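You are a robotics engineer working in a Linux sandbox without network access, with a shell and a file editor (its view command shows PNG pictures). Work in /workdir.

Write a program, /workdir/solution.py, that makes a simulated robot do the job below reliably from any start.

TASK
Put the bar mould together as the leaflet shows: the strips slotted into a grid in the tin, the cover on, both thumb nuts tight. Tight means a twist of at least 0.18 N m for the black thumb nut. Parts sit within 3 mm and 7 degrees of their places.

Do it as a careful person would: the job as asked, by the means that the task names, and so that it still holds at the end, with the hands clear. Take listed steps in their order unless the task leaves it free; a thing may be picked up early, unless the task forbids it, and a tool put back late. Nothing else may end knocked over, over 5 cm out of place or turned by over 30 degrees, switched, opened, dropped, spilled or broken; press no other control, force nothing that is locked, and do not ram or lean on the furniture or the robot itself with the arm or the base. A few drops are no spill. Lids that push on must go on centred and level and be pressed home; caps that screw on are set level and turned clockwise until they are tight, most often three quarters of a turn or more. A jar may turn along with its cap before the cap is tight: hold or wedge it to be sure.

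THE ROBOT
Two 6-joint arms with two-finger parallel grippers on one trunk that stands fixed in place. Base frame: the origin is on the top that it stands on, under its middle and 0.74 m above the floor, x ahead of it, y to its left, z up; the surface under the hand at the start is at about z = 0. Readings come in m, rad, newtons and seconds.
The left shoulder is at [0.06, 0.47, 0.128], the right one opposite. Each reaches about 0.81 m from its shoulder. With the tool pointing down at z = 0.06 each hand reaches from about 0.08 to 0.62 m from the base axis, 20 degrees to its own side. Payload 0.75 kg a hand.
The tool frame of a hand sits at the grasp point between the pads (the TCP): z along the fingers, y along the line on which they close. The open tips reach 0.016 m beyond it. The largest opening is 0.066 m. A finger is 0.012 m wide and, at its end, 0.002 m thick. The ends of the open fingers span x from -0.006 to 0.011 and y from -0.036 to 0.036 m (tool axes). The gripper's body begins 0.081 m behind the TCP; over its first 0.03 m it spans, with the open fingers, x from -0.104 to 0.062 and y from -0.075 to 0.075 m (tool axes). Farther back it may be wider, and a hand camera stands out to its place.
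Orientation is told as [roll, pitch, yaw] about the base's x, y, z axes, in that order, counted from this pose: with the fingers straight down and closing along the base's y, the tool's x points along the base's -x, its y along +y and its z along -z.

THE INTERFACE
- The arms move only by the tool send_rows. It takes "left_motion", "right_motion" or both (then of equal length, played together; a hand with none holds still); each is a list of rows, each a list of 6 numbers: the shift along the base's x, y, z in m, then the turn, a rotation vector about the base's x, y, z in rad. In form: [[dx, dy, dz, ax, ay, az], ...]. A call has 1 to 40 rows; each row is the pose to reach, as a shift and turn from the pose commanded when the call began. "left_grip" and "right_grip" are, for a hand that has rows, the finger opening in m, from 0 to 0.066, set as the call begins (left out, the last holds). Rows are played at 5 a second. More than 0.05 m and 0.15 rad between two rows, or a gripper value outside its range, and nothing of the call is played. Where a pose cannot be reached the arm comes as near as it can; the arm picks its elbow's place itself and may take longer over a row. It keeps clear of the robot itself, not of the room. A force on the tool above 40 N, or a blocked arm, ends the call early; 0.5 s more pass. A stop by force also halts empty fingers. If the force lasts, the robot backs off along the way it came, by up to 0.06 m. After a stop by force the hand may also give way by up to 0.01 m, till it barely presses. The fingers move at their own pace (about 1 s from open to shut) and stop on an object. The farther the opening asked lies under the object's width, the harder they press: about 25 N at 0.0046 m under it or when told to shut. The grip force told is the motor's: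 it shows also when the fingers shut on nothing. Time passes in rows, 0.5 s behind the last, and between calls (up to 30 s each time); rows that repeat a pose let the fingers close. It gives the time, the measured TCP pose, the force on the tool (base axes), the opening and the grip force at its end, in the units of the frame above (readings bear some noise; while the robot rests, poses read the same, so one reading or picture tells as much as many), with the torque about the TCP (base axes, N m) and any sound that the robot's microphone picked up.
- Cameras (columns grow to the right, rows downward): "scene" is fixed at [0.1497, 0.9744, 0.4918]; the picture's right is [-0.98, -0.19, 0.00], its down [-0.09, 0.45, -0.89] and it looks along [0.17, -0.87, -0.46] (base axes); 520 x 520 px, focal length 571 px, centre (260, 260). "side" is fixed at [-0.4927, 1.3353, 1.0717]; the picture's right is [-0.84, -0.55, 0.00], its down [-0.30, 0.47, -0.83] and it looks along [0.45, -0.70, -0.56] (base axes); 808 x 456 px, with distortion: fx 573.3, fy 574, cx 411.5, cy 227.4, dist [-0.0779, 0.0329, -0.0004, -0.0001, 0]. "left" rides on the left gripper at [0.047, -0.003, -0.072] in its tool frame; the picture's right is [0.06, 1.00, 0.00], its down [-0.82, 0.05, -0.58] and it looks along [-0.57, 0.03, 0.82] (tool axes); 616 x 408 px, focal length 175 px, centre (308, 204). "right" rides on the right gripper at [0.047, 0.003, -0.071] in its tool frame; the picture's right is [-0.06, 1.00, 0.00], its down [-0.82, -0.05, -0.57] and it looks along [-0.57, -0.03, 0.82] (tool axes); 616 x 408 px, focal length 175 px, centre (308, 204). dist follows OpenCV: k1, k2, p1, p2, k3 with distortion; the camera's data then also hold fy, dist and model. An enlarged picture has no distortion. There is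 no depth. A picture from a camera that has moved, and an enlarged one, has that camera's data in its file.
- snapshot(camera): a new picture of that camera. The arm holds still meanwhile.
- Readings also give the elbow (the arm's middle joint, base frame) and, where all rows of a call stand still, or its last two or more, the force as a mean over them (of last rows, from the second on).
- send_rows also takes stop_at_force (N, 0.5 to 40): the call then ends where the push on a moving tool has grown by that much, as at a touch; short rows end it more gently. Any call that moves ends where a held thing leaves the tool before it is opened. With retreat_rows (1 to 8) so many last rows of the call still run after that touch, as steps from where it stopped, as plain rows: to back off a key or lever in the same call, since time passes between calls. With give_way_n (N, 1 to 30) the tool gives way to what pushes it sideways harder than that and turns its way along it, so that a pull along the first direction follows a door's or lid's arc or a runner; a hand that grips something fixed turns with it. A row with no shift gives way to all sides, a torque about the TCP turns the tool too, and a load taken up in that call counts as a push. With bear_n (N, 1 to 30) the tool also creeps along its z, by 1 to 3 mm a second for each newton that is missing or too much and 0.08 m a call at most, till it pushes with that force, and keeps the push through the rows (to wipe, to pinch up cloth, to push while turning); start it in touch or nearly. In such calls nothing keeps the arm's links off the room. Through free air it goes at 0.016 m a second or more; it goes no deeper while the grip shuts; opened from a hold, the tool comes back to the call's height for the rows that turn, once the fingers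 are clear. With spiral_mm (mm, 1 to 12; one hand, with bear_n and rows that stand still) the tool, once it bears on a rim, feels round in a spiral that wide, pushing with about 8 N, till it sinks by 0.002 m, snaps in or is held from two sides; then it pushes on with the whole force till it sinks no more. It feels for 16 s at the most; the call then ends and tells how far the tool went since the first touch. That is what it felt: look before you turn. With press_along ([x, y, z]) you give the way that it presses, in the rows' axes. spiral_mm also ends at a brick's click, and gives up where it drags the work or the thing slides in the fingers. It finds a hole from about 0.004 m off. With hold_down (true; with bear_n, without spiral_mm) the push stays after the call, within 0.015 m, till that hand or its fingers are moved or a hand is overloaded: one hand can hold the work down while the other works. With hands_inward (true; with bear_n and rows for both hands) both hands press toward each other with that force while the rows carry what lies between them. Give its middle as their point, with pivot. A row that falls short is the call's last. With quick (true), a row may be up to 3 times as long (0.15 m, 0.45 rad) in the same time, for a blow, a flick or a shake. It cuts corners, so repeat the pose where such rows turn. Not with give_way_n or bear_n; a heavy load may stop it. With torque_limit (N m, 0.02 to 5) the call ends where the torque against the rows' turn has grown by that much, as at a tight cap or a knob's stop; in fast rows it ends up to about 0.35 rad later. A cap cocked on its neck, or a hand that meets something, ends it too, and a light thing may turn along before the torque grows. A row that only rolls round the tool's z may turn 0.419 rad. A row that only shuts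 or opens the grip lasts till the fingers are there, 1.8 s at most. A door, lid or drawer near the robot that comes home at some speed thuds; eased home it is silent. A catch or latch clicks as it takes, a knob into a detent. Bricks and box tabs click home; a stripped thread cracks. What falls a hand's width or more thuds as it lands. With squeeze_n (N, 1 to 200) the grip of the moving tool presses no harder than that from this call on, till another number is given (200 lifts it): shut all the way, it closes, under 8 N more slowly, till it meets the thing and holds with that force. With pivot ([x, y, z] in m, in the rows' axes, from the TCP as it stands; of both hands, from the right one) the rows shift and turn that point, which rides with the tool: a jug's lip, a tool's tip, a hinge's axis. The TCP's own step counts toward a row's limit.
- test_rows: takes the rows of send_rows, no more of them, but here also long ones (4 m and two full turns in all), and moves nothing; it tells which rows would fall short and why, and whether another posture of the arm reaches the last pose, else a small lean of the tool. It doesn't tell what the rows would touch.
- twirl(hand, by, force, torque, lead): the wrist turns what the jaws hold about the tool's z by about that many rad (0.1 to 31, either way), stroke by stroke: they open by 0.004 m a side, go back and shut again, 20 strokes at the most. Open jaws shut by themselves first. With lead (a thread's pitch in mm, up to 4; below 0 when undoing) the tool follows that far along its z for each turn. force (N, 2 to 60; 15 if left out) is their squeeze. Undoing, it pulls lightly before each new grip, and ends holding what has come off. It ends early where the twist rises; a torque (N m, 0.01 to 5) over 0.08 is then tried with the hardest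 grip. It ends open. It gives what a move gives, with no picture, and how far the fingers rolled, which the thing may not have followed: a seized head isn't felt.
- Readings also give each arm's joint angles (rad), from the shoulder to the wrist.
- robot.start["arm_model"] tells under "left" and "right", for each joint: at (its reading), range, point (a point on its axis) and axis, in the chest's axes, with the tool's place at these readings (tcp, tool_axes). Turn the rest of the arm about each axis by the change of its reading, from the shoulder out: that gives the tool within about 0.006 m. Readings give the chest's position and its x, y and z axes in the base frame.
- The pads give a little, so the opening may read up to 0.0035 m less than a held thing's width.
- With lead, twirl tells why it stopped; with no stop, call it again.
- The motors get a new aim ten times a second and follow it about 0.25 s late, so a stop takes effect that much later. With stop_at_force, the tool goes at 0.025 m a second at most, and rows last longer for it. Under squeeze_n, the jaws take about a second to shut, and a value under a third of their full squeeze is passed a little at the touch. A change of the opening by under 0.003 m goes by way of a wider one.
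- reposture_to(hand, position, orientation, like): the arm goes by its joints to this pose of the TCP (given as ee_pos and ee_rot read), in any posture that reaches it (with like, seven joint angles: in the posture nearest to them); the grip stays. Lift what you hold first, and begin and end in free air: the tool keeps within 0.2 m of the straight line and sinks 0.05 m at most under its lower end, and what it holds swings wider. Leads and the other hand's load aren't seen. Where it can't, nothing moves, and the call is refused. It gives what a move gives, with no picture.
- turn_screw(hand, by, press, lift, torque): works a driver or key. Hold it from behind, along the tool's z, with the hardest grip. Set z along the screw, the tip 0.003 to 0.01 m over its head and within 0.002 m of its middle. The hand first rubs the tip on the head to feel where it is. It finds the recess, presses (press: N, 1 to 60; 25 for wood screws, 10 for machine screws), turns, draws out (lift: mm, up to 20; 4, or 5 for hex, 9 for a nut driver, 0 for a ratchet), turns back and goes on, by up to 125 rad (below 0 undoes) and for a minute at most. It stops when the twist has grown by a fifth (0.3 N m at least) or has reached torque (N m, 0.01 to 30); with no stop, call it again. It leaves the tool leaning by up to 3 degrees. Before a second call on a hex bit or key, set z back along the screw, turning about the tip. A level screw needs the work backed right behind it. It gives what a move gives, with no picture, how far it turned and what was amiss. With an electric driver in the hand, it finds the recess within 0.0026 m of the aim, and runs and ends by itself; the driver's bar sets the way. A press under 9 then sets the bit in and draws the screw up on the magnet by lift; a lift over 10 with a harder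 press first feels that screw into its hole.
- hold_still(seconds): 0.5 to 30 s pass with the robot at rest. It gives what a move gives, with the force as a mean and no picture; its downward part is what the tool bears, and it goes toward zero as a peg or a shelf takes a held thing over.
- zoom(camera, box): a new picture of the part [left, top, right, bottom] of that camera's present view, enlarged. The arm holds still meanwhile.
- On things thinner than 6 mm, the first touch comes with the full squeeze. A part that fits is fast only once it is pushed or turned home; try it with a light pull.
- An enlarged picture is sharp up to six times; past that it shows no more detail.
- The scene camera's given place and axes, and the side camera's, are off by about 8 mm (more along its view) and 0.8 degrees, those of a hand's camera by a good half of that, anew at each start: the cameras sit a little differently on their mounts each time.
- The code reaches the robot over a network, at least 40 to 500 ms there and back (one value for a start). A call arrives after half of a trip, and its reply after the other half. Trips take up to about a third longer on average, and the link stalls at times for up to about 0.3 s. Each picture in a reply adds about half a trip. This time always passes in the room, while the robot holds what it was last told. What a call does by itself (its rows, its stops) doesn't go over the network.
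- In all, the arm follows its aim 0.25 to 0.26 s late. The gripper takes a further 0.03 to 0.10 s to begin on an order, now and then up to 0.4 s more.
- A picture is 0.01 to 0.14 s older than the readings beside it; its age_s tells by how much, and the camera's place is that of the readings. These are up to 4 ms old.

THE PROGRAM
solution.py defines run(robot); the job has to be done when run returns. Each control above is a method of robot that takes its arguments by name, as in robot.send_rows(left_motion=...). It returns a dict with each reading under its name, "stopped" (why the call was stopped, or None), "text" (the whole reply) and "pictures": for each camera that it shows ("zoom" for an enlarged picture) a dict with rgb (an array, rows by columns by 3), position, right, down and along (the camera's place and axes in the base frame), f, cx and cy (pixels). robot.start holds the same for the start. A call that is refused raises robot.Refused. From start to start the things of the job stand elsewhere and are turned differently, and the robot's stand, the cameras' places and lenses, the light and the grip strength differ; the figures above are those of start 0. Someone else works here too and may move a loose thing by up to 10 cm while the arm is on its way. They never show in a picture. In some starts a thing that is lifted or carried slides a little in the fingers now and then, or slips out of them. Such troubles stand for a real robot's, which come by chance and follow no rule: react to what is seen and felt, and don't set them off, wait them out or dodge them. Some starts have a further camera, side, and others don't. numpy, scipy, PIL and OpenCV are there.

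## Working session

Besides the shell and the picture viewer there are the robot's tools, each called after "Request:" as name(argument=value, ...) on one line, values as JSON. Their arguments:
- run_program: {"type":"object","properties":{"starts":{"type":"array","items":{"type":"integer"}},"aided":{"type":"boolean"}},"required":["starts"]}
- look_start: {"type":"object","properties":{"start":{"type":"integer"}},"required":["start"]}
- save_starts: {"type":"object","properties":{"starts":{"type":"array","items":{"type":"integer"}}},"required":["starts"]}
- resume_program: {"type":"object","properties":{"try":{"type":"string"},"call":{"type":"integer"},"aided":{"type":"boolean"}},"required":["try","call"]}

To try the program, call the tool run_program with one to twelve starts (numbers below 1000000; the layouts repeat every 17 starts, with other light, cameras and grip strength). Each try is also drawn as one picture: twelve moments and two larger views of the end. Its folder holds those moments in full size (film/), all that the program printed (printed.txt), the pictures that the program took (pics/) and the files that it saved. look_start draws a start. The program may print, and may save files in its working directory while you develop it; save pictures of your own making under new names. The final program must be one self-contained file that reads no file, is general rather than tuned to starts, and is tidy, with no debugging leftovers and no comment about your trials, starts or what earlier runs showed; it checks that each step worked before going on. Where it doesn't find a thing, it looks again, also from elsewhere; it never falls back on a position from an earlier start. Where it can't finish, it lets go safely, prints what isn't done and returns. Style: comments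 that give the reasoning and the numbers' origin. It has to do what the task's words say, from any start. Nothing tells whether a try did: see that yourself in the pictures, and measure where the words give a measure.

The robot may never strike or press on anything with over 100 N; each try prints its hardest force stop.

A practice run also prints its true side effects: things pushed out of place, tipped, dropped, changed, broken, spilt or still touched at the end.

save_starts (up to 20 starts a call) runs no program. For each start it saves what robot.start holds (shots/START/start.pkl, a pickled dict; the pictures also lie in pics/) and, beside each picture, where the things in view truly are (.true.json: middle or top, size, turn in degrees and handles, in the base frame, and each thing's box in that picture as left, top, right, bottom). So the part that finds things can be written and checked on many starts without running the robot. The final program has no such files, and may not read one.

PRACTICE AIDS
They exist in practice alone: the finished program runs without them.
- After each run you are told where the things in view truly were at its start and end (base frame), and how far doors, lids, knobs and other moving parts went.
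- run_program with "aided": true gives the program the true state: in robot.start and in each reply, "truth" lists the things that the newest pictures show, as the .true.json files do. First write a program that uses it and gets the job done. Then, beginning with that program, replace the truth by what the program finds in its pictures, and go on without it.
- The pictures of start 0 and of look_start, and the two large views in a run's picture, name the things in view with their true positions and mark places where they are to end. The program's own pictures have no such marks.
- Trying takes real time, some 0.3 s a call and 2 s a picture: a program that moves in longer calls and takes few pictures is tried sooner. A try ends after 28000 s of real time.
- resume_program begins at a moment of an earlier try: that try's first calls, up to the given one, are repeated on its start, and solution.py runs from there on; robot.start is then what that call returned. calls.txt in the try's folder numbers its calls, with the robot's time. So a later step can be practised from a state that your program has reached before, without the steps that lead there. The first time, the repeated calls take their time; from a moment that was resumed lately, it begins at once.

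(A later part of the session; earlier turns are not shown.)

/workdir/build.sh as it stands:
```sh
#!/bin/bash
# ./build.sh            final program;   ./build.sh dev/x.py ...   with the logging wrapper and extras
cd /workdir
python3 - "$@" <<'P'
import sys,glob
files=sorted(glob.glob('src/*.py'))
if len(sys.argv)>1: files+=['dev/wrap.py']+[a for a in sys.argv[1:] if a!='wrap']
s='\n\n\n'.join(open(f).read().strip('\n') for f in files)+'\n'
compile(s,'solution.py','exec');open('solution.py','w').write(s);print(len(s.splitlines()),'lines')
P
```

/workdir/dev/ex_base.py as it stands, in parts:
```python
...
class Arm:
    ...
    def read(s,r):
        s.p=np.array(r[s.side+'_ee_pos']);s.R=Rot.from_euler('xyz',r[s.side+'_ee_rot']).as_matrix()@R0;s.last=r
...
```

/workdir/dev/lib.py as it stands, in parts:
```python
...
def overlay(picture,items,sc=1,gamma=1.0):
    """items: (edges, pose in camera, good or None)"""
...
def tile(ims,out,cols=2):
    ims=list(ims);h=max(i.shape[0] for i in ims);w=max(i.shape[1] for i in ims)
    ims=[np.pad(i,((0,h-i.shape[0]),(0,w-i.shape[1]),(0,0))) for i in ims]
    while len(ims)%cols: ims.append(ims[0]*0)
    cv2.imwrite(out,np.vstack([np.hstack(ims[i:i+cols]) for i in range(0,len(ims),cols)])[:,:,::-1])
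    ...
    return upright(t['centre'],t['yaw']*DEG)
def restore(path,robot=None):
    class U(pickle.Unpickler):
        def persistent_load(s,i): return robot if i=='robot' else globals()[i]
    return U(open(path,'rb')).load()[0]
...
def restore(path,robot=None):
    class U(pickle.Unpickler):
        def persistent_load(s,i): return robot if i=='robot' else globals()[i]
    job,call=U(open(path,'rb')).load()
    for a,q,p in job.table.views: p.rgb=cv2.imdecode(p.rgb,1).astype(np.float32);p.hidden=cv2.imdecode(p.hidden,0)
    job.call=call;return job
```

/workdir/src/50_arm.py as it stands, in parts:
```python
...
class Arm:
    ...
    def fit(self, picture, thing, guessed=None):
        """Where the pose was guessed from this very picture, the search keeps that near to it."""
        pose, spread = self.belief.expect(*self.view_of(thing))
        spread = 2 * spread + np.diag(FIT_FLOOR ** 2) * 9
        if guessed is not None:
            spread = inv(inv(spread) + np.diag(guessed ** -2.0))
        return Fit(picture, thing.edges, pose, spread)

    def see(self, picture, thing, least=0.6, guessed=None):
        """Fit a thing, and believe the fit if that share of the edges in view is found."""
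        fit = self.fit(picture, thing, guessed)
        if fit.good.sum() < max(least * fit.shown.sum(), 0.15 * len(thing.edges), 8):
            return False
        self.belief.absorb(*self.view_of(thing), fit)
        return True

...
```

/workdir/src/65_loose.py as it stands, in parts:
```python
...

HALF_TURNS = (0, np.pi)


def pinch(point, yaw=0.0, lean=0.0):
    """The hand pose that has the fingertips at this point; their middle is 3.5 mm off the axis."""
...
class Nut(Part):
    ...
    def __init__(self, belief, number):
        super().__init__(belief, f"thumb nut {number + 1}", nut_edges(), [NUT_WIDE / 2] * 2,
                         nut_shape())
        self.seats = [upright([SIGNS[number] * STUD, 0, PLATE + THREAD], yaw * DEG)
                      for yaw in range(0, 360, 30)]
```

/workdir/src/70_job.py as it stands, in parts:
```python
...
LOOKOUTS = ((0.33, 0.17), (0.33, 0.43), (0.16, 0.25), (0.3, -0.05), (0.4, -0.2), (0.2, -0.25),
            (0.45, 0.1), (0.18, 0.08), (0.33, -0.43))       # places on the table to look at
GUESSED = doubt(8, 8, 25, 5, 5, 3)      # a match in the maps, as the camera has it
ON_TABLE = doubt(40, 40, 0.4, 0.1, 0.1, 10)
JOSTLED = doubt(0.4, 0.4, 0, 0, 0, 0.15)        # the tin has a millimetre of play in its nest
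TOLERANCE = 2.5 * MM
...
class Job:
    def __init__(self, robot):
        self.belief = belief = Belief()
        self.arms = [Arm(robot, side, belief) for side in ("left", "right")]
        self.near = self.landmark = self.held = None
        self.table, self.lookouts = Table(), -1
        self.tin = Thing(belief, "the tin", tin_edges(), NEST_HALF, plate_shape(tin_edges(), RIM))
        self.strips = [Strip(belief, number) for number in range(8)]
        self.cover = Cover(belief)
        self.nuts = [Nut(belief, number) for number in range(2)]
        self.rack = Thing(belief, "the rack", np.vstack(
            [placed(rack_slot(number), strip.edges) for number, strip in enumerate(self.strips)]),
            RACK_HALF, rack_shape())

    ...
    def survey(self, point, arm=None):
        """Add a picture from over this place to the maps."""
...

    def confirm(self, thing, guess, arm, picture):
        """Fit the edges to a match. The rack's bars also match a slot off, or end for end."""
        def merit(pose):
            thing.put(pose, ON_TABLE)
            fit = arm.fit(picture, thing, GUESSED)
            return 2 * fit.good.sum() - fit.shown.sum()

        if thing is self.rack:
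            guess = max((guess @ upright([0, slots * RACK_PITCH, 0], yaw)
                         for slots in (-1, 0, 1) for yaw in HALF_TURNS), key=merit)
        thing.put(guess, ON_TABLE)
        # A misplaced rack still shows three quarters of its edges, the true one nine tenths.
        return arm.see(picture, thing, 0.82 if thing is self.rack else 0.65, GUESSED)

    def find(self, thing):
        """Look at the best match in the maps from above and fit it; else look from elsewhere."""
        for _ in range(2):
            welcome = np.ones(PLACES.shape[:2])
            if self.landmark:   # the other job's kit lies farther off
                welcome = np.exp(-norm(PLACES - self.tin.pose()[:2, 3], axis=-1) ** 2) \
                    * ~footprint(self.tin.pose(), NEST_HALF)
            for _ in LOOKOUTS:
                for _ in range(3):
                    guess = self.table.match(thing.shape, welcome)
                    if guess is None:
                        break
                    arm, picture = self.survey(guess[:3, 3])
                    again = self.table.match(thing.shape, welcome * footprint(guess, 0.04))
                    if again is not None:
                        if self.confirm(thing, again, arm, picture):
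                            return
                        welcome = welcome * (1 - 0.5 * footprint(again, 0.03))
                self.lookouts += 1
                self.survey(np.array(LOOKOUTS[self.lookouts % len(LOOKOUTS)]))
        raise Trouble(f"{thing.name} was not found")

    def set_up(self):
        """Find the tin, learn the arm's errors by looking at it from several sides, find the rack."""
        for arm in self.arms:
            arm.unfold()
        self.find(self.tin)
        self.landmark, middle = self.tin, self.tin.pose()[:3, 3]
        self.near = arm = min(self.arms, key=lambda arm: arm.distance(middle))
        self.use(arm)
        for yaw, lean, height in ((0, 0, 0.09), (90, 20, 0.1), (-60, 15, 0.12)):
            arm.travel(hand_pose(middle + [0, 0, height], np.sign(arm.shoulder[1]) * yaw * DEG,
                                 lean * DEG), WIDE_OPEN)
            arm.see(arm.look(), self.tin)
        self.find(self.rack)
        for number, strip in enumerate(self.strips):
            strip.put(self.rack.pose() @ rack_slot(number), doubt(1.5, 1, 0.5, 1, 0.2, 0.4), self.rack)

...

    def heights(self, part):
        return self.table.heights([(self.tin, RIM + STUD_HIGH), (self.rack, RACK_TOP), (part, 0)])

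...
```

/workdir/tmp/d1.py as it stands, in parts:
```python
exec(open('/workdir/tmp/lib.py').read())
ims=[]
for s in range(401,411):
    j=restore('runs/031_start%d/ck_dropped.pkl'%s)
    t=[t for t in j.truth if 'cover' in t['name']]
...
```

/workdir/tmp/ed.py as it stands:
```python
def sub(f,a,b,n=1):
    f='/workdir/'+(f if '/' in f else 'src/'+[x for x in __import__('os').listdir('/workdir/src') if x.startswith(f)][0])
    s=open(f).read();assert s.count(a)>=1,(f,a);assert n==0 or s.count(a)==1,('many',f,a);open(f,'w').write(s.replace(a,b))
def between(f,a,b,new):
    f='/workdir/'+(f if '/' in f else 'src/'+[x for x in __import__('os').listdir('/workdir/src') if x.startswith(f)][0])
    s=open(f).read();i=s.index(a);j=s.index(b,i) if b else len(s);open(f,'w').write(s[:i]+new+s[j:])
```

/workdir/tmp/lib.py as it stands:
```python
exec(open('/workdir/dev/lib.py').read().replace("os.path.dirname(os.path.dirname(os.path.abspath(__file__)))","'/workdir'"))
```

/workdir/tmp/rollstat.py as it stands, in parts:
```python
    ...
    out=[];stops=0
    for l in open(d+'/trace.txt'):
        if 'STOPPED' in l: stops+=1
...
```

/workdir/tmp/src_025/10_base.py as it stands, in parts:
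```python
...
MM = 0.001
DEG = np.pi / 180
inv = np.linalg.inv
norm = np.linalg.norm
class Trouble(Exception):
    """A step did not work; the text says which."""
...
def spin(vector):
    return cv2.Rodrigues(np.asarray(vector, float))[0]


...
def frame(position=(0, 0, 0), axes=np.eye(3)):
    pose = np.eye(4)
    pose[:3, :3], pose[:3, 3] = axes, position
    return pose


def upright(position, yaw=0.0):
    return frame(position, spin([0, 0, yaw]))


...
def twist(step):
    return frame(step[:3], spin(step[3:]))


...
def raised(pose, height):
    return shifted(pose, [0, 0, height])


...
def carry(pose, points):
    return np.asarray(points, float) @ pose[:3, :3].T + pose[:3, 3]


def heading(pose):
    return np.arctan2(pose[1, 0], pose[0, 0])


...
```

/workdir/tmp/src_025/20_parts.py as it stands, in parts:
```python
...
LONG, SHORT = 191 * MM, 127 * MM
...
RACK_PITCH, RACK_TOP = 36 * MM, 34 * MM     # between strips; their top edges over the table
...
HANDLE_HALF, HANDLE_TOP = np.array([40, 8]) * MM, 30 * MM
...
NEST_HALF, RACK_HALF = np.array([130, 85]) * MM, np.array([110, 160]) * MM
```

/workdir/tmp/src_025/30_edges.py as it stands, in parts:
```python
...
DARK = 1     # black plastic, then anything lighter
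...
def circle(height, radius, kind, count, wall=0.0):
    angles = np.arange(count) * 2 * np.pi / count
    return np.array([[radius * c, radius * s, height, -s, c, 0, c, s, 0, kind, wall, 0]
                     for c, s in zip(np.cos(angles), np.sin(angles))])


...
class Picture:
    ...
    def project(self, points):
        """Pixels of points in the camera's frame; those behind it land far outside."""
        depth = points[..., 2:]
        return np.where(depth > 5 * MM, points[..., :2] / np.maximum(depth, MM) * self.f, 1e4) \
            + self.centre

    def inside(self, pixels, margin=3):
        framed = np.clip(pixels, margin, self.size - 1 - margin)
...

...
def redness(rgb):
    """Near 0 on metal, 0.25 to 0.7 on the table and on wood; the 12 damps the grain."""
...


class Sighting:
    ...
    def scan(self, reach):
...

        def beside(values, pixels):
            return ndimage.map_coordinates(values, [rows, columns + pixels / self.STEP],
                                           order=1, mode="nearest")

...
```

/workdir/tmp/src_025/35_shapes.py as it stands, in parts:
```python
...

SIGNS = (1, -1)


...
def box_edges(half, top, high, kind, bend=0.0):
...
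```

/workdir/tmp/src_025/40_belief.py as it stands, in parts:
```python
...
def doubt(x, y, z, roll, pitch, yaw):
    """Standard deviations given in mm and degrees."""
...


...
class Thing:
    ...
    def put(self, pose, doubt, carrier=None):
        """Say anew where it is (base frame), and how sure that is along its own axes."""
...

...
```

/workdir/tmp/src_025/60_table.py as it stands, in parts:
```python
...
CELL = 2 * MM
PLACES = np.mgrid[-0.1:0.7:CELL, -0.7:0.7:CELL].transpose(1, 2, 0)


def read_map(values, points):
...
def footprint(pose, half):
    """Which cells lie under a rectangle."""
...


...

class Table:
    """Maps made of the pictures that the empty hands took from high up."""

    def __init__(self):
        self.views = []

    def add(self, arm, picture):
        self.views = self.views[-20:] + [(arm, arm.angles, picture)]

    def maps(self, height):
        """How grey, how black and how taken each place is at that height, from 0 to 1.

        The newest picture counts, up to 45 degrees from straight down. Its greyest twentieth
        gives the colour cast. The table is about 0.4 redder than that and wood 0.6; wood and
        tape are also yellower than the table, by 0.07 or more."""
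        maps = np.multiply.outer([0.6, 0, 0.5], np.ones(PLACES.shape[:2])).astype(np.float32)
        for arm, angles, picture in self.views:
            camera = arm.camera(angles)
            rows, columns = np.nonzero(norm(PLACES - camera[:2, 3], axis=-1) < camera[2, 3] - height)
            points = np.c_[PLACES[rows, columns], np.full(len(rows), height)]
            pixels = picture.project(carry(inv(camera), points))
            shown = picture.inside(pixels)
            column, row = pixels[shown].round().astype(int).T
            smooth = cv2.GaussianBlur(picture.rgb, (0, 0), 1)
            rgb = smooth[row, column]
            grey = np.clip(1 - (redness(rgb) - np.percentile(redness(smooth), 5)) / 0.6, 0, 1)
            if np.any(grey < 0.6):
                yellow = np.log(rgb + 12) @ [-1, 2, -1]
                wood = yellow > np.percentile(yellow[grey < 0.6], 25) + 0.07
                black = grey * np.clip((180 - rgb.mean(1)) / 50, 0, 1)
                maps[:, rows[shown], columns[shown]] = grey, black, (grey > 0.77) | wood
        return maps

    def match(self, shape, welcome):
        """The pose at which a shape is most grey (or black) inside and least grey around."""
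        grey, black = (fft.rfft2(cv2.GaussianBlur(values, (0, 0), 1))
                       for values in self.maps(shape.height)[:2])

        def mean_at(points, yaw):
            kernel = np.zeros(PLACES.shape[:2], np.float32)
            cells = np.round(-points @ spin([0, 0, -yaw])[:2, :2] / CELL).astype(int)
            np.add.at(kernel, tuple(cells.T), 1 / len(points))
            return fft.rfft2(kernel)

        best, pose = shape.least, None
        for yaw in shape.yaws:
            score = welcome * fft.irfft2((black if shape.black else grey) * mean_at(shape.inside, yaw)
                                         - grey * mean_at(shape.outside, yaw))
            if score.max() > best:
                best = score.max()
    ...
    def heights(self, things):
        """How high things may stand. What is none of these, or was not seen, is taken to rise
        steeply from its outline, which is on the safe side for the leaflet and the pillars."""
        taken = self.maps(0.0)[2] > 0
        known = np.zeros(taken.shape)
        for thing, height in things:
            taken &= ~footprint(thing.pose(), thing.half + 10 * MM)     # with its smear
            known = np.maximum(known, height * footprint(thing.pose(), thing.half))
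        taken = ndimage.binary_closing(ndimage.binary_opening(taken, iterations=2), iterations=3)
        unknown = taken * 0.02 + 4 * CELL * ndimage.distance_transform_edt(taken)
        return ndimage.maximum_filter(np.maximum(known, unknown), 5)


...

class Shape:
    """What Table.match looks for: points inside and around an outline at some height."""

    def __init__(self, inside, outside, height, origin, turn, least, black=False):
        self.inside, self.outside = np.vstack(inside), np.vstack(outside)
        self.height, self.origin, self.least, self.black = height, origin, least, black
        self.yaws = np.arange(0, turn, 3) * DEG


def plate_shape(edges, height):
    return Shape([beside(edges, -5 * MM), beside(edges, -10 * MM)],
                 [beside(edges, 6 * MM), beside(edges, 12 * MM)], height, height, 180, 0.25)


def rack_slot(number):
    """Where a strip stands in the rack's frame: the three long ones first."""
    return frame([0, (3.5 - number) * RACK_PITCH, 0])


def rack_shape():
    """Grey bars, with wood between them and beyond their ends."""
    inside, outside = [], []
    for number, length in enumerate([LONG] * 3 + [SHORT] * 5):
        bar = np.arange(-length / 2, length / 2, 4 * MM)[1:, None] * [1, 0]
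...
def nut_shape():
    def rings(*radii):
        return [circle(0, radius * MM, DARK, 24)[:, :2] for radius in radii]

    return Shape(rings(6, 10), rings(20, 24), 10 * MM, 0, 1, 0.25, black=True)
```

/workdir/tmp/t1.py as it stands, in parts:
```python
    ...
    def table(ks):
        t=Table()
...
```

View /workdir/tmp/o.png

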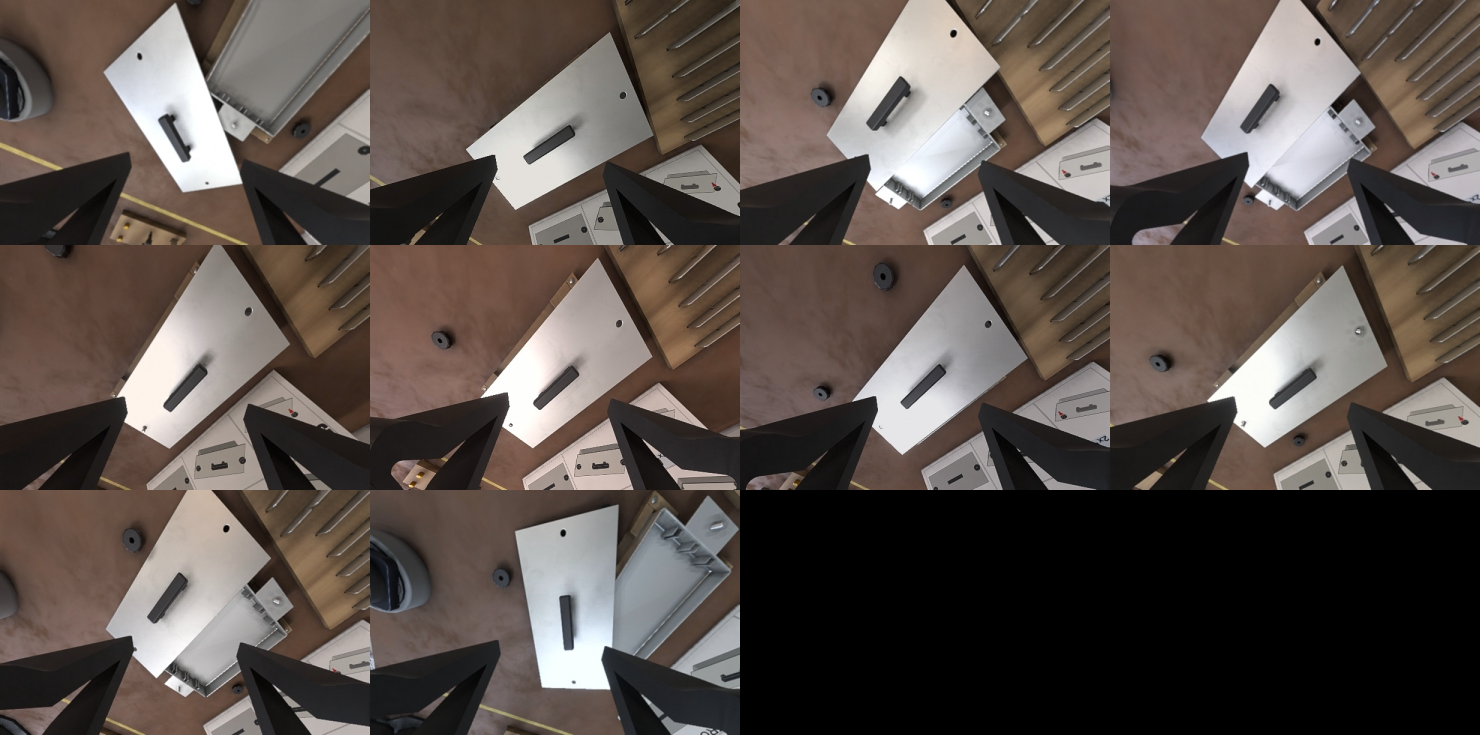

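```bash
cd /workdir; cp -r src tmp/src_031; cat > tmp/e.py <<'E'
exec(open('/workdir/tmp/ed.py').read())
between('60','    def maps(self, height):','    def heights(','''    def maps(self, height):
        """How grey, how black, how light and how taken each place is at that height, from 0 to 1.

        The newest picture counts, up to 45 degrees from straight down. Its greyest twentieth
        gives the colour cast. The table is about 0.4 redder than that and wood 0.6; wood and
        tape are also yellower than the table, by 0.07 or more."""
        maps = np.multiply.outer([0.6, 0, 0.3, 0.5], np.ones(PLACES.shape[:2])).astype(np.float32)
        for arm, angles, picture in self.views:
            camera = arm.camera(angles)
            rows, columns = np.nonzero(norm(PLACES - camera[:2, 3], axis=-1) < camera[2, 3] - height)
            points = np.c_[PLACES[rows, columns], np.full(len(rows), height)]
            pixels = picture.project(carry(inv(camera), points))
            shown = picture.inside(pixels)
            column, row = pixels[shown].round().astype(int).T
            smooth = cv2.GaussianBlur(picture.rgb, (0, 0), 1)
            rgb = smooth[row, column]
            grey = np.clip(1 - (redness(rgb) - np.percentile(redness(smooth), 5)) / 0.6, 0, 1)
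            if np.any(grey < 0.6):
                yellow = np.log(rgb + 12) @ [-1, 2, -1]
                wood = yellow > np.percentile(yellow[grey < 0.6], 25) + 0.07
                black = grey * np.clip((180 - rgb.mean(1)) / 50, 0, 1)
                light = np.clip((rgb.mean(1) - 70) / 90, 0, 1)
                maps[:, rows[shown], columns[shown]] = grey, black, light, (grey > 0.77) | wood
        return maps

    def match(self, shape, welcome):
        """The pose at which the maps are most as the shape wants them."""
        maps = fft.rfft2(ndimage.gaussian_filter(self.maps(shape.height), (0, 1, 1)))

        def mean_at(points, yaw):
            kernel = np.zeros(PLACES.shape[:2], np.float32)
            cells = np.round(-points @ spin([0, 0, -yaw])[:2, :2] / CELL).astype(int)
            np.add.at(kernel, tuple(cells.T), 1 / len(points))
            return fft.rfft2(kernel)

        best, pose = shape.least, None
        for yaw in shape.yaws:
            score = welcome * fft.irfft2(maps[shape.more] * mean_at(shape.having, yaw)
                                         - maps[shape.less] * mean_at(shape.lacking, yaw))
            if score.max() > best:
                best = score.max()
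                pose = upright([*PLACES.reshape(-1, 2)[score.argmax()], shape.origin], yaw)
        return pose

''')
sub('60','self.maps(0.0)[2] > 0','self.maps(0.0)[TAKEN] > 0')
sub('60','''PLACES = np.mgrid[-0.1:0.7:CELL, -0.7:0.7:CELL].transpose(1, 2, 0)
''','''PLACES = np.mgrid[-0.1:0.7:CELL, -0.7:0.7:CELL].transpose(1, 2, 0)
GREY, BLACK, LIGHT, TAKEN = range(4)
''')
between('60','class Shape:','def rack_slot','''class Shape:
    """What Table.match looks for at some height: points with much of one map, points with
    little of another."""

    def __init__(self, having, lacking, height, origin, turn, least, maps=(GREY, GREY)):
        self.having, self.lacking = np.vstack(having), np.vstack(lacking)
        self.height, self.origin, self.least = height, origin, least
        self.more, self.less = maps
        self.yaws = np.arange(0, turn, 3) * DEG


def plate_shape(edges, height):
    return Shape([beside(edges, -5 * MM), beside(edges, -10 * MM)],
                 [beside(edges, 6 * MM), beside(edges, 12 * MM)], height, height, 180, 0.25)


def handle_shape(height=0.075):
    edges = box_edges(HANDLE_HALF, 0, 0, DARK)
    return Shape([beside(edges, 12 * MM), beside(edges, 22 * MM)], [beside(edges, -6 * MM)],
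                 height, height - HANDLE_TOP, 180, 0.4, (LIGHT, LIGHT))


''')
sub('60','0.25, black=True)','0.25, (BLACK, GREY))')
E
python3 tmp/e.py; cat > tmp/d2.py <<'E'
exec(open('/workdir/tmp/lib.py').read())
import time
ims=[]
for s in range(401,411):
    j=restore('runs/031_start%d/ck_dropped.pkl'%s)
    t=[t for t in j.truth if 'cover' in t['name']][0]
    V=j.table.views
    for k in (3,2,1):
        j.table.views=V[:len(V)-k+1]
        t0=time.time()
        g=j.table.match(handle_shape(),np.ones(PLACES.shape[:2]))
        print(s,k,None if g is None else ((g[:3,3]-t['centre'])*1000).round(),None if g is None else round((heading(g)/DEG-t['yaw']+90)%180-90),'%.1fs'%(time.time()-t0))
        if k==3:
            m=j.table.maps(.075)[LIGHT][100:330,280:560]
            ims.append(np.repeat((m*255).astype(np.uint8)[::-1,::-1,None],3,2))
tile(ims,'tmp/o.png',5)
E
python3 tmp/d2.py
```

```text
401 3 [-8. 11.  7.] 0 0.7s
401 2 [-4.  3.  7.] 0 0.6s
401 1 [-12.  15.   7.] 0 0.6s
402 3 [  2.   4. -26.] 0 0.7s
402 2 [  2.   2. -26.] 0 0.8s
402 1 [ -2.   4. -26.] 0 0.7s
403 3 [-1.  8.  2.] 0 0.7s
403 2 [3. 6. 2.] 9 0.7s
403 1 [-5. 12.  2.] 0 0.7s
404 3 [-3.  8.  6.] 0 0.8s
404 2 [1. 4. 6.] 3 0.9s
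404 1 [-7. 10.  6.] 0 1.0s
405 3 [  1.   3. -21.] -1 0.9s
405 2 [  1.   5. -21.] -1 0.6s
405 1 [  1.   1. -21.] -1 0.6s
406 3 [ -2.  -4. -29.] 1 0.7s
406 2 [ -4.  -2. -29.] 1 0.9s
406 1 [ -2.  -6. -29.] 1 0.9s
407 3 [ -2.   6. -24.] 0 0.7s
407 2 [ -2.   6. -24.] 0 0.7s
407 1 [ -4.   6. -24.] 0 0.8s
408 3 [  1.   1. -13.] 0 0.9s
408 2 [  3.  -1. -13.] 0 0.9s
408 1 [ -1.   3. -13.] 0 0.7s
409 3 [-7.  5.  6.] 0 0.7s
409 2 [-3.  1.  6.] 6 0.7s
409 1 [-11.   7.   6.] 0 0.7s
410 3 [-4.  4. -5.] -2 0.7s
410 2 [-2.  2. -5.] -2 0.7s
410 1 [-6.  8. -5.] 1 0.6s
```

View /workdir/tmp/o.png

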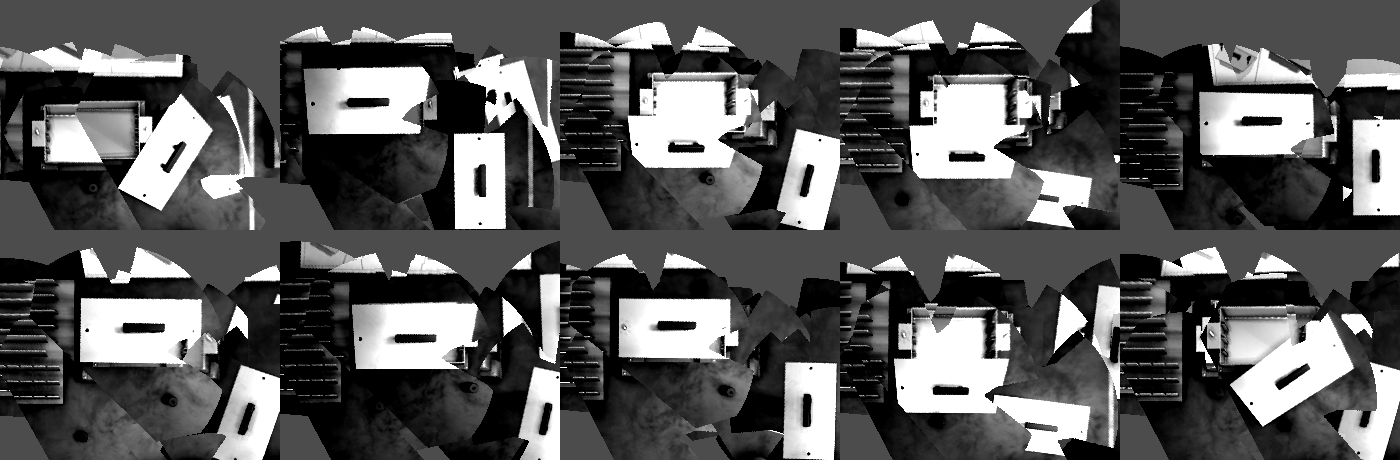

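```bash
cd /workdir; cat > tmp/d3.py <<'E'
exec(open('/workdir/tmp/lib.py').read())
import time
ims=[]
np.set_printoptions(precision=1)
for s in range(401,411):
    j=restore('runs/031_start%d/ck_dropped.pkl'%s)
    t=[t for t in j.truth if 'cover' in t['name']][0]
    V=j.table.views;c=j.cover
    for k in (3,2,1):
        j.table.views=V[:len(V)-k+1]
        arm,q,p=j.table.views[-1];arm.angles=q
        t0=time.time()
        g=j.table.match(handle_shape(),np.ones(PLACES.shape[:2]))
        top=frame([0,0,HANDLE_TOP]);R=[]
        for dz in (-20,0,20):
            for roll in (-20,0,20):
                P=raised(g,dz*MM)@top@twist([0,0,0,roll*DEG,0,0])@inv(top)
                c.put(P,doubt(40,40,40,30,30,10))
                f=arm.fit(p,c,doubt(8,8,12,10,8,4))
                W=arm.camera()@f.pose
                R.append((2*f.good.sum()-f.shown.sum(),f.good.sum(),f.shown.sum(),(carry(W,[0,0,.014])-t['centre'])*1000,np.arccos(W[2,2])/DEG-t['tilt'],f))
        b=max(R,key=lambda r:r[0])
        print(s,k,'%d/%d'%b[1:3],b[3],'%.1f'%b[4],'ok:',''.join('+' if norm(r[3]-b[3])<3 and abs(r[4]-b[4])<2 else '.' for r in R),[r[1] for r in R],'%.1fs'%(time.time()-t0))
        if k==3: ims.append(overlay(p,[(c.edges,b[5].pose,b[5].good)],.6))
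tile(ims,'tmp/o.png',4)
E
python3 tmp/d3.py | sed 's/np.int64//g; s/[()]//g'
```

```text
401 3 273/311 [-5.1  2.8 -0.2] -0.4 ok: +++++.++. [273, 273, 274, 273, 273, 7, 273, 273, 68] 5.4s
401 2 229/253 [-4.5  2.4 -1. ] -0.7 ok: +++++++++ [229, 229, 227, 229, 228, 113, 229, 228, 220] 4.0s
401 1 265/297 [-5.3  2.8 -0.4] -0.3 ok: +++++.+++ [265, 265, 264, 265, 265, 152, 265, 265, 228] 4.0s
402 3 301/303 [2.7 2.1 0.5] -0.1 ok: ++.++++++ [300, 300, 58, 300, 300, 301, 300, 300, 300] 4.0s
402 2 237/253 [2.2 2.1 0.5] -0.1 ok: ++++++++. [236, 236, 237, 236, 236, 236, 236, 236, 1] 4.5s
402 1 272/272 [ 2.1  2.5 -0. ] -0.3 ok: ++.++++++ [272, 272, 77, 272, 272, 272, 272, 272, 272] 3.2s
403 3 199/281 [1.5 2.7 0.1] 0.2 ok: ++.++.++. [199, 199, 68, 199, 199, 99, 199, 199, 61] 3.8s
403 2 113/182 [1.8 2.8 0.1] 0.3 ok: ++.++.+.. [113, 113, 35, 113, 113, 35, 113, 13, 35] 3.3s
403 1 214/297 [0.9 2.8 0.4] 0.2 ok: ++++++++. [213, 213, 214, 213, 213, 214, 213, 213, 107] 3.8s
404 3 211/287 [-1.3 -0.1  0.1] -0.5 ok: +++++.++. [205, 205, 211, 205, 205, 76, 206, 205, 62] 4.2s
404 2 128/199 [-1.1 -0.4 -0.3] -0.4 ok: ++.++.+.. [128, 128, 12, 128, 127, 91, 128, 62, 7] 3.4s
404 1 227/293 [-1.5 -0.1  0.9] -0.4 ok: +++++.+++ [226, 226, 227, 226, 226, 102, 226, 226, 143] 3.9s
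405 3 290/294 [1.7 0.7 0.2] -0.5 ok: +++++++++ [290, 290, 290, 290, 290, 290, 290, 290, 290] 3.5s
405 2 234/234 [ 2.   0.5 -0.7] -0.6 ok: .++++++++ [131, 234, 234, 234, 234, 234, 234, 234, 234] 3.7s
405 1 304/312 [1.8 0.3 0.7] -0.7 ok: +++++++++ [304, 304, 304, 304, 304, 304, 304, 304, 304] 3.1s
406 3 283/294 [-5.3 -3.7  0.1] 0.4 ok: +++++++++ [283, 283, 283, 283, 283, 283, 283, 283, 283] 3.3s
406 2 262/262 [-5.3 -4.2  0.6] 0.3 ok: +++++++++ [262, 262, 262, 262, 262, 262, 262, 262, 262] 3.9s
406 1 258/275 [-5.5 -3.8 -0.2] 0.2 ok: +++++++++ [258, 258, 258, 258, 258, 258, 258, 258, 258] 2.9s
407 3 253/300 [-0.6  4.8 -0.3] -0.3 ok: ++.++++++ [248, 251, 72, 245, 251, 248, 246, 251, 253] 3.5s
407 2 179/249 [-0.7  4.3 -0.1] -0.4 ok: +........ [179, 149, 116, 147, 148, 148, 147, 148, 21] 4.2s
407 1 280/280 [-0.5  4.1  0.4] -0.5 ok: ++.++++++ [279, 280, 104, 279, 280, 280, 279, 280, 280] 3.2s
408 3 289/305 [ 3.6 -1.9 -1.9] 0.3 ok: +++++++++ [287, 288, 287, 287, 288, 288, 287, 288, 289] 3.4s
408 2 249/249 [ 3.5 -2.7 -1.6] 0.2 ok: +++++++++ [249, 249, 249, 249, 249, 249, 249, 249, 247] 3.8s
408 1 274/286 [ 3.8 -1.6 -1.9] 0.3 ok: +++++++++ [274, 274, 274, 274, 274, 274, 274, 274, 274] 3.6s
409 3 219/291 [-3.6 -1.4  0.1] 0.2 ok: ++++++++. [219, 219, 219, 219, 219, 218, 219, 219, 74] 3.5s
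409 2 131/199 [-4.2 -1.8 -0.8] 0.2 ok: ++.++.+.. [131, 131, 11, 131, 131, 27, 131, 47, 17] 2.9s
409 1 232/296 [-3.7 -1.7  0.4] 0.3 ok: +++++.++. [232, 232, 232, 232, 232, 0, 232, 232, 88] 3.6s
410 3 215/295 [0.3 0.2 1. ] -0.7 ok: +++++++++ [215, 209, 84, 214, 210, 204, 214, 210, 208] 3.5s
410 2 165/241 [0.7 0.3 0.6] -0.8 ok: ++.+++++. [165, 160, 117, 165, 160, 148, 164, 162, 17] 3.0s
410 1 177/280 [1.  0.3 0.1] -1.3 ok: +++++++++ [172, 176, 177, 176, 173, 175, 175, 176, 175] 3.4s
```

View /workdir/tmp/o.png

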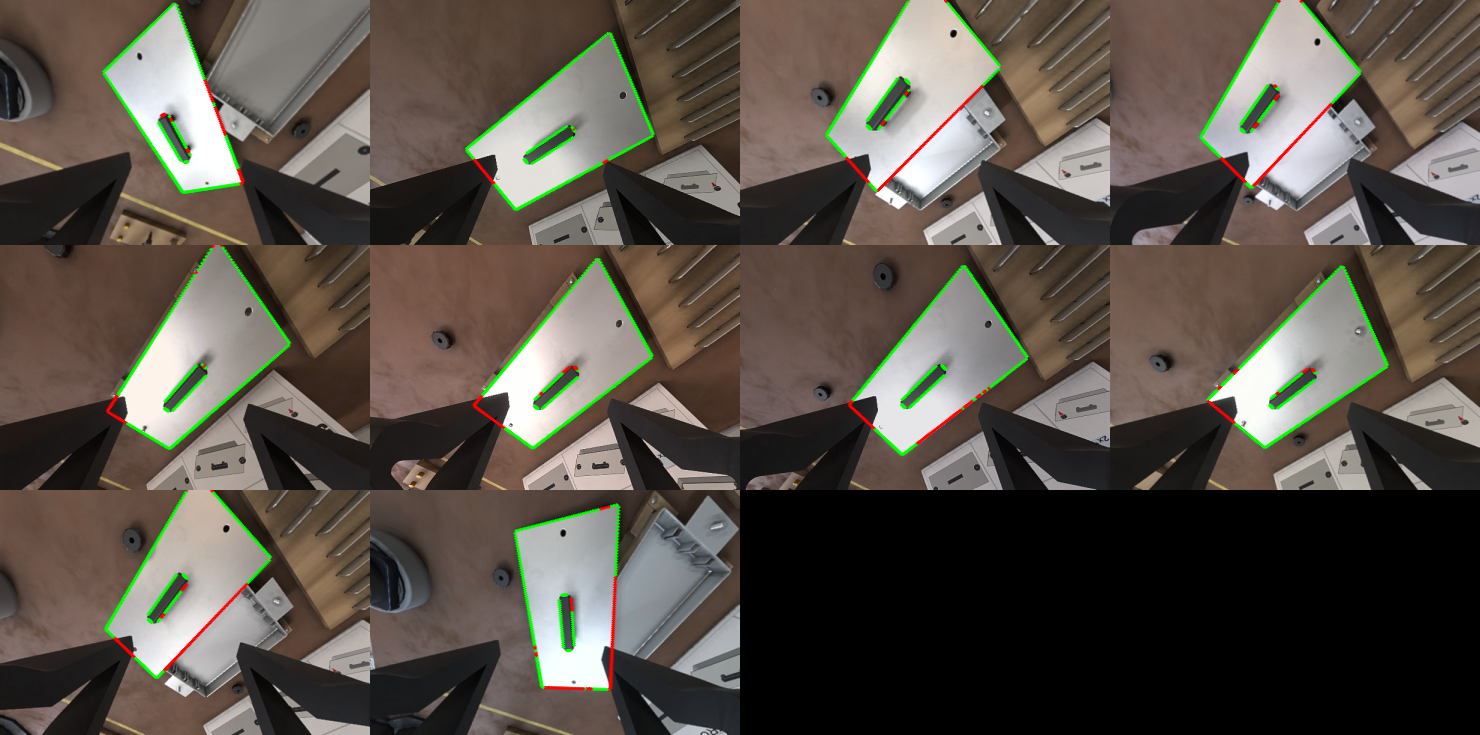

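```bash
cd /workdir; grep -h -B3 -E "STOPPED.*(left the|leaves|slip|lost)" runs/0{19,2}*/trace.txt 2>/dev/null | grep -c STOPPED; for f in runs/02[0-8]_start*/trace.txt; do awk -v f=$f '/>>> (pick|lower)/{p=$0} /^#[0-9]+ go /{g=$0} /TROUBLE/{print f, "|", p, "|", $0}' $f; done | grep -vE "not where it was" | sed 's/runs\///; s/\/trace.txt//; s/the commanded pose is now the measured one//; s/clock [0-9.]*//' | cut -c1-190 | head -70
```

```text
5
020_start119 | #218 >>> lower strip 6  | #234 TROUBLE strip 6 does not go in
020_start122 | #90 >>> lower strip 3  | #108 TROUBLE strip 3 does not sit in its place
020_start126 | #229 >>> lower strip 7  | #240 TROUBLE strip 7 does not go in
022_start136 | #127 >>> pick strip 4  | #135 TROUBLE stopped in row 5 (left hand): the held thing left the tool; 
022_start137 | #342 >>> lower the cover  | #372 TROUBLE the cover does not sit in its place
022_start139 | #355 >>> lower the cover  | #379 TROUBLE the cover does not sit in its place
022_start141 | #361 >>> lower the cover  | #391 TROUBLE the cover does not sit in its place
022_start143 | #363 >>> lower the cover  | #391 TROUBLE the cover does not sit in its place
022_start146 | #290 >>> lower the cover  | #303 TROUBLE the cover does not go in
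022_start147 | #251 >>> lower strip 8  | #321 TROUBLE the cover was not found
022_start147 | #371 >>> lower the cover  | #395 TROUBLE the cover does not sit in its place
022_start150 | #301 >>> lower the cover  | #332 TROUBLE the cover does not sit in its place
023_start204 | #403 >>> lower thumb nut 2  | #510 TROUBLE five attempts failed
023_start207 | #442 >>> lower thumb nut 1  | #515 TROUBLE thumb nut 2 was not found
023_start208 | #415 >>> lower thumb nut 2  | #505 TROUBLE five attempts failed
023_start209 | #15 >>> pick strip 1  | #24 TROUBLE stopped in row 1 (left hand): the held thing left the tool; 
023_start209 | #358 >>> lower thumb nut 1  | #374 TROUBLE thumb nut 1 does not sit in its place
024_start205 | #397 >>> lower thumb nut 2  | #463 TROUBLE thumb nut 1 is not on its stud
024_start205 | #397 >>> lower thumb nut 2  | #470 TROUBLE thumb nut 1 is not on its stud
024_start205 | #397 >>> lower thumb nut 2  | #477 TROUBLE thumb nut 1 is not on its stud
024_start205 | #397 >>> lower thumb nut 2  | #481 TROUBLE thumb nut 1 is not on its stud
024_start205 | #397 >>> lower thumb nut 2  | #484 TROUBLE thumb nut 1 is not on its stud
024_start205 | #397 >>> lower thumb nut 2  | #485 TROUBLE five attempts failed
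024_start206 | #192 >>> lower strip 6  | #253 TROUBLE strip 6 does not go in
024_start206 | #497 >>> lower thumb nut 2  | #559 TROUBLE thumb nut 1 is not on its stud
024_start210 | #221 >>> lower strip 7  | #280 TROUBLE strip 7 does not go in
024_start210 | #491 >>> lower thumb nut 2  | #614 TROUBLE thumb nut 2 is not on its stud
024_start210 | #491 >>> lower thumb nut 2  | #617 TROUBLE thumb nut 2 is not on its stud
024_start210 | #491 >>> lower thumb nut 2  | #619 TROUBLE thumb nut 2 is not on its stud
024_start210 | #491 >>> lower thumb nut 2  | #622 TROUBLE thumb nut 2 is not on its stud
024_start210 | #491 >>> lower thumb nut 2  | #625 TROUBLE thumb nut 2 is not on its stud
024_start210 | #491 >>> lower thumb nut 2  | #626 TROUBLE five attempts failed
024_start214 | #376 >>> lower thumb nut 2  | #428 TROUBLE thumb nut 1 is not on its stud
024_start215 | #384 >>> lower thumb nut 2  | #403 TROUBLE thumb nut 1 is not on its stud
024_start215 | #384 >>> lower thumb nut 2  | #445 TROUBLE thumb nut 1 is not on its stud
024_start215 | #384 >>> lower thumb nut 2  | #457 TROUBLE thumb nut 1 is not on its stud
024_start215 | #384 >>> lower thumb nut 2  | #464 TROUBLE thumb nut 1 is not on its stud
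024_start215 | #384 >>> lower thumb nut 2  | #471 TROUBLE thumb nut 1 is not on its stud
024_start215 | #384 >>> lower thumb nut 2  | #472 TROUBLE five attempts failed
024_start216 | #401 >>> lower thumb nut 2  | #493 TROUBLE thumb nut 2 is not on its stud
024_start216 | #401 >>> lower thumb nut 2  | #496 TROUBLE thumb nut 2 is not on its stud
024_start216 | #401 >>> lower thumb nut 2  | #499 TROUBLE thumb nut 2 is not on its stud
024_start216 | #401 >>> lower thumb nut 2  | #502 TROUBLE thumb nut 2 is not on its stud
024_start216 | #401 >>> lower thumb nut 2  | #505 TROUBLE thumb nut 2 is not on its stud
024_start216 | #401 >>> lower thumb nut 2  | #506 TROUBLE five attempts failed
024_start218 | #192 >>> lower strip 6  | #249 TROUBLE strip 6 does not go in
024_start218 | #279 >>> lower strip 6  | #330 TROUBLE strip 6 does not go in
024_start219 | #452 >>> lower thumb nut 2  | #522 TROUBLE thumb nut 1 is not on its stud
024_start219 | #452 >>> lower thumb nut 2  | #529 TROUBLE thumb nut 1 is not on its stud
024_start219 | #452 >>> lower thumb nut 2  | #536 TROUBLE thumb nut 1 is not on its stud
024_start219 | #452 >>> lower thumb nut 2  | #543 TROUBLE thumb nut 1 is not on its stud
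024_start219 | #452 >>> lower thumb nut 2  | #550 TROUBLE thumb nut 1 is not on its stud
024_start219 | #452 >>> lower thumb nut 2  | #551 TROUBLE five attempts failed
025_start223 | #379 >>> lower thumb nut 2  | #468 TROUBLE the left arm fell short
025_start223 | #379 >>> lower thumb nut 2  | #483 TROUBLE the left arm fell short
025_start224 | #337 >>> pick the cover  | #346 TROUBLE the cover is not in the fingers
025_start225 | #331 >>> lower the cover  | #396 TROUBLE the cover does not go in
025_start225 | #397 >>> lower the cover  | #576 TROUBLE the cover was not found
025_start225 | #397 >>> lower the cover  | #634 TROUBLE the cover was not found
025_start225 | #397 >>> lower the cover  | #692 TROUBLE the cover was not found
025_start225 | #397 >>> lower the cover  | #750 TROUBLE the cover was not found
025_start229 | #289 >>> lower the cover  | #290 TROUBLE stopped in row 10 (right hand): the held thing left the tool; 
026_start1 |  | #1 TROUBLE refused: row 1 steps farther than a row can; nothing moved
026_start104 |  | #1 TROUBLE refused: row 1 steps farther than a row can; nothing moved
027_start1 | #276 >>> pick the cover  | #285 TROUBLE the cover is not in the fingers
027_start1 | #307 >>> lower the cover  | #315 TROUBLE the cover is not in the fingers
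027_start1 | #307 >>> lower the cover  | #316 TROUBLE stopped in row 1 (right hand): the held thing left the tool; 
027_start306 | #402 >>> lower thumb nut 2  | #543 TROUBLE thumb nut 2 is not on its stud
027_start306 | #402 >>> lower thumb nut 2  | #546 TROUBLE thumb nut 2 has come off its stud
027_start306 | #402 >>> lower thumb nut 2  | #696 TROUBLE thumb nut 2 was not found
```

```bash
cd /workdir; cat > tmp/e.py <<'E'
exec(open('/workdir/tmp/ed.py').read())
between('60','class Shape:',None,'''class Shape:
    """What a search looks for at some height, and how it checks a match. Each kind says:

    having    points with much of the map `more`    lacking  points with little of the map `less`
    least     the score that is worth a look        share    of the edges that a fit must find
    starts    where fits begin, from the match      rests    how sure its height and tilt are
    """

    more = less = GREY
    yaws, least, share = np.arange(0, 180, 3) * DEG, 0.25, 0.65
    starts, rests = [np.eye(4)], doubt(40, 40, 0.4, 0.1, 0.1, 10)


class PlateShape(Shape):
    def __init__(self, edges, height):
        self.having, self.lacking = beside(edges, -5, -10), beside(edges, 6, 12)
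        self.height = self.origin = height


class FallenShape(Shape):
    """The cover's black handle on its light plate, when it may lie aslant on the tin. Its edges
    do not show against the tin's metal."""

    more = less = LIGHT
    least, share, rests = 0.4, 0.55, doubt(40, 40, 40, 30, 30, 10)
    height, origin = 0.065, 0.065 - HANDLE_TOP      # halfway between table and stud tips
    starts = [frame([0, 0, HANDLE_TOP + rise * MM], spin([roll * DEG, 0, 0])) @ frame([0, 0, -HANDLE_TOP])
              for rise in (-25, 0, 25) for roll in (-24, -8, 8, 24)]
    having = beside(box_edges(HANDLE_HALF, 0, 0, DARK), 12, 22)
    lacking = beside(box_edges(HANDLE_HALF, 0, 0, DARK), -6)


class NutShape(Shape):
    more, yaws, height, origin = BLACK, [0], 10 * MM, 0
    having, lacking = beside(circle(0, 0, DARK, 24), 6, 10), beside(circle(0, 0, DARK, 24), 20, 24)


def rack_slot(number):
    """Where a strip stands in the rack's frame: the three long ones first."""
    return frame([0, (3.5 - number) * RACK_PITCH, 0])


class RackShape(Shape):
    """Grey bars, with wood between them and beyond their ends. They also match a slot off, or
    end for end; a fit then finds three quarters of the edges, and at the true place nine tenths."""

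    yaws, least, share = np.arange(0, 360, 3) * DEG, 0.1, 0.82
    height, origin = RACK_TOP - 8 * MM, RACK_TOP
    starts = [upright([0, slots * RACK_PITCH, 0], yaw) for slots in (-1, 0, 1) for yaw in HALF_TURNS]

    def __init__(self):
        having, lacking = [], []
        for number, length in enumerate([LONG] * 3 + [SHORT] * 5):
            bar = np.arange(-length / 2, length / 2, 4 * MM)[1:, None] * [1, 0]
            ends = [[way * (length / 2 + beyond * MM), 0] for way in SIGNS for beyond in (8, 12, 16)]
            middle = rack_slot(number)[:2, 3]
            having.append(middle + bar)
            lacking += [middle + ends] + [middle + bar + [0, way * RACK_PITCH / 2] for way in SIGNS]
        self.having, self.lacking = np.vstack(having), np.vstack(lacking)
''')
between('60','def beside(','class Table','''def beside(edges, *millimetres):
    return np.vstack([edges[:, :2] + outward * MM * edges[:, 6:8] for outward in millimetres])


''')
sub('65','HALF_TURNS = (0, np.pi)\n\n\n','')
sub('35','SIGNS = (1, -1)\n','SIGNS, HALF_TURNS = (1, -1), (0, np.pi)\n')
sub('65','plate_shape(','PlateShape(');sub('65','nut_shape()','NutShape()')
sub('70','plate_shape(','PlateShape(');sub('70','rack_shape()','RackShape()')
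sub('70','ON_TABLE = doubt(40, 40, 0.4, 0.1, 0.1, 10)\n','')
between('70','    def confirm(','    def set_up','''    def confirm(self, thing, guess, arm, picture):
        """Fit the edges to a match, from the start that suits best."""
        def merit(pose):
            thing.put(pose, thing.shape.rests)
            fit = arm.fit(picture, thing, GUESSED)
            return 2 * fit.good.sum() - fit.shown.sum()

        thing.put(max((guess @ start for start in thing.shape.starts), key=merit), thing.shape.rests)
        return arm.see(picture, thing, thing.shape.share, GUESSED)

    def find(self, thing):
        """Look at the best match in the maps from above and fit it; else look from elsewhere."""
        if thing.base is not None:
            self.survey(thing.pose()[:3, 3])
        for _ in range(2):
            welcome = np.ones(PLACES.shape[:2])
            if self.landmark:   # the other job's kit lies farther off
                welcome = np.exp(-norm(PLACES - self.tin.pose()[:2, 3], axis=-1) ** 2)
                if not isinstance(thing.shape, FallenShape):
                    welcome *= ~footprint(self.tin.pose(), NEST_HALF)
            for _ in LOOKOUTS:
                for _ in range(3):
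                    guess = self.table.match(thing.shape, welcome)
                    if guess is None:
                        break
                    arm, picture = self.survey(guess[:3, 3])
                    again = self.table.match(thing.shape, welcome * footprint(guess, 0.04))
                    if again is not None:
                        if self.confirm(thing, again, arm, picture):
                            return
                        welcome = welcome * (1 - 0.5 * footprint(again, 0.03))
                self.lookouts += 1
                self.survey(np.array(LOOKOUTS[self.lookouts % len(LOOKOUTS)]))
        raise Trouble(f"{thing.name} was not found")

''')
E
python3 tmp/e.py; ./build.sh; cat > tmp/d4.py <<'E'
exec(open('/workdir/tmp/lib.py').read().replace("def restore(path,robot=None):","def restore(path,robot=None):"))
import time
np.set_printoptions(precision=1)
def test(j,t,tag):
    c=j.cover;c.shape=FallenShape()
    arm,q,p=j.table.views[-1];arm.angles=q
    t0=time.time()
    g=j.table.match(c.shape,footprint(upright(t['centre']),.06)*1.)
    if g is None: print(tag,'no match');return
    m,S=j.belief.mean.copy(),j.belief.spread.copy()
    ok=j.confirm(c,g,arm,p);f=arm.fit(p,c);W=c.pose()
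    print(tag,ok,'%d/%d'%(f.good.sum(),f.shown.sum()),(carry(W,[0,0,.014])-t['centre'])*1000,'%.1f'%(np.arccos(W[2,2])/DEG-t['tilt']),'%.1fs'%(time.time()-t0))
    j.belief.mean,j.belief.spread=m,S
for s in range(401,411):
    j=restore('runs/031_start%d/ck_dropped.pkl'%s)
    t=[t for t in j.truth if 'cover' in t['name']][0]
    V=j.table.views
    for k in (3,2,1):
        j.table.views=V[:len(V)-k+1];test(j,t,(s,k))
    # the cover flat on the table, before it was picked
    for k in range(len(V)-4,0,-1):
        arm,q,p=V[k];j.table.views=[V[k]];o=j.came_from[0]
        if norm(arm.camera(q)[:2,3]-o[:2,3])<.12:
            j.table.views=V[:k+1];test(j,{'centre':carry(o,[0,0,.014]),'tilt':0},(s,'flat',k));break
E
python3 tmp/d4.py
```

```text
1481 lines
(401, 3) True 273/311 [-4.6  3.1 -0.2] -0.4 7.9s
(401, 2) True 228/253 [-4.7  2.3 -1. ] -0.7 7.9s
(401, 1) True 265/297 [-4.9  3.  -0.4] -0.3 6.2s
(402, 3) True 301/303 [2.6 2.1 0.4] -0.1 6.3s
(402, 2) True 236/253 [2.2 2.1 0.5] -0.0 7.9s
(402, 1) True 272/272 [ 2.1  2.5 -0. ] -0.3 5.8s
(402, 'flat', 11) True 315/323 [-0.  -0.4 -0.1] 0.3 6.2s
(403, 3) True 199/281 [1.5 2.7 0.1] 0.2 7.6s
(403, 2) True 113/182 [1.8 2.8 0.1] 0.3 5.2s
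(403, 1) True 213/297 [1.4 2.8 0.4] 0.2 7.0s
(403, 'flat', 11) True 303/307 [-0.2  1.3 -0.1] 0.0 7.3s
(404, 3) True 205/287 [-0.6 -0.1  0.3] -0.5 5.7s
(404, 2) True 128/199 [-1.1 -0.4 -0.3] -0.4 4.8s
(404, 1) True 226/293 [-1.  -0.1  0.8] -0.4 6.0s
(404, 'flat', 13) True 292/296 [0.4 1.8 0.1] 0.2 6.5s
(405, 3) True 290/294 [1.7 0.7 0.2] -0.5 6.6s
(405, 2) True 234/234 [ 2.   0.5 -0.7] -0.6 6.4s
(405, 1) True 304/312 [1.8 0.4 0.7] -0.6 6.8s
(405, 'flat', 7) True 319/323 [-0.1  1.4 -0.2] 0.2 6.8s
(406, 3) True 283/294 [-5.3 -3.7  0.1] 0.4 5.6s
(406, 2) True 262/262 [-5.3 -4.2  0.6] 0.3 8.0s
(406, 1) True 258/275 [-5.5 -3.8 -0.2] 0.2 4.5s
(406, 'flat', 11) True 293/298 [-2.8  0.5  0.2] 0.1 5.6s
(407, 3) True 249/300 [-0.6  4.8 -0. ] -0.3 5.7s
(407, 2) True 179/249 [-0.7  4.3 -0.1] -0.4 8.5s
(407, 1) True 279/280 [-0.5  4.1  0.5] -0.5 4.7s
(407, 'flat', 12) True 297/299 [ 0.   1.2 -0.4] 0.2 5.2s
(408, 3) True 288/305 [ 3.6 -1.9 -1.9] 0.3 5.0s
(408, 2) True 249/249 [ 3.5 -2.7 -1.6] 0.2 6.0s
(408, 1) True 274/286 [ 3.8 -1.6 -1.8] 0.3 4.2s
(408, 'flat', 11) True 316/322 [ 0.3  0.6 -0.1] 0.3 6.2s
(409, 3) True 219/291 [-3.5 -1.4  0.1] 0.2 5.6s
(409, 2) True 131/199 [-4.2 -1.8 -0.9] 0.2 4.5s
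(409, 1) True 232/296 [-3.7 -1.7  0.4] 0.4 5.1s
(409, 'flat', 11) True 288/293 [0.3 1.7 0.1] 0.5 7.0s
(410, 3) True 216/295 [0.3 0.2 1. ] -0.7 5.9s
(410, 2) True 163/241 [0.6 0.3 0.6] -0.8 5.4s
(410, 1) True 177/280 [0.8 0.3 0.3] -1.3 6.9s
(410, 'flat', 12) True 300/305 [0.1 1.7 0.2] 0.2 6.1s
```

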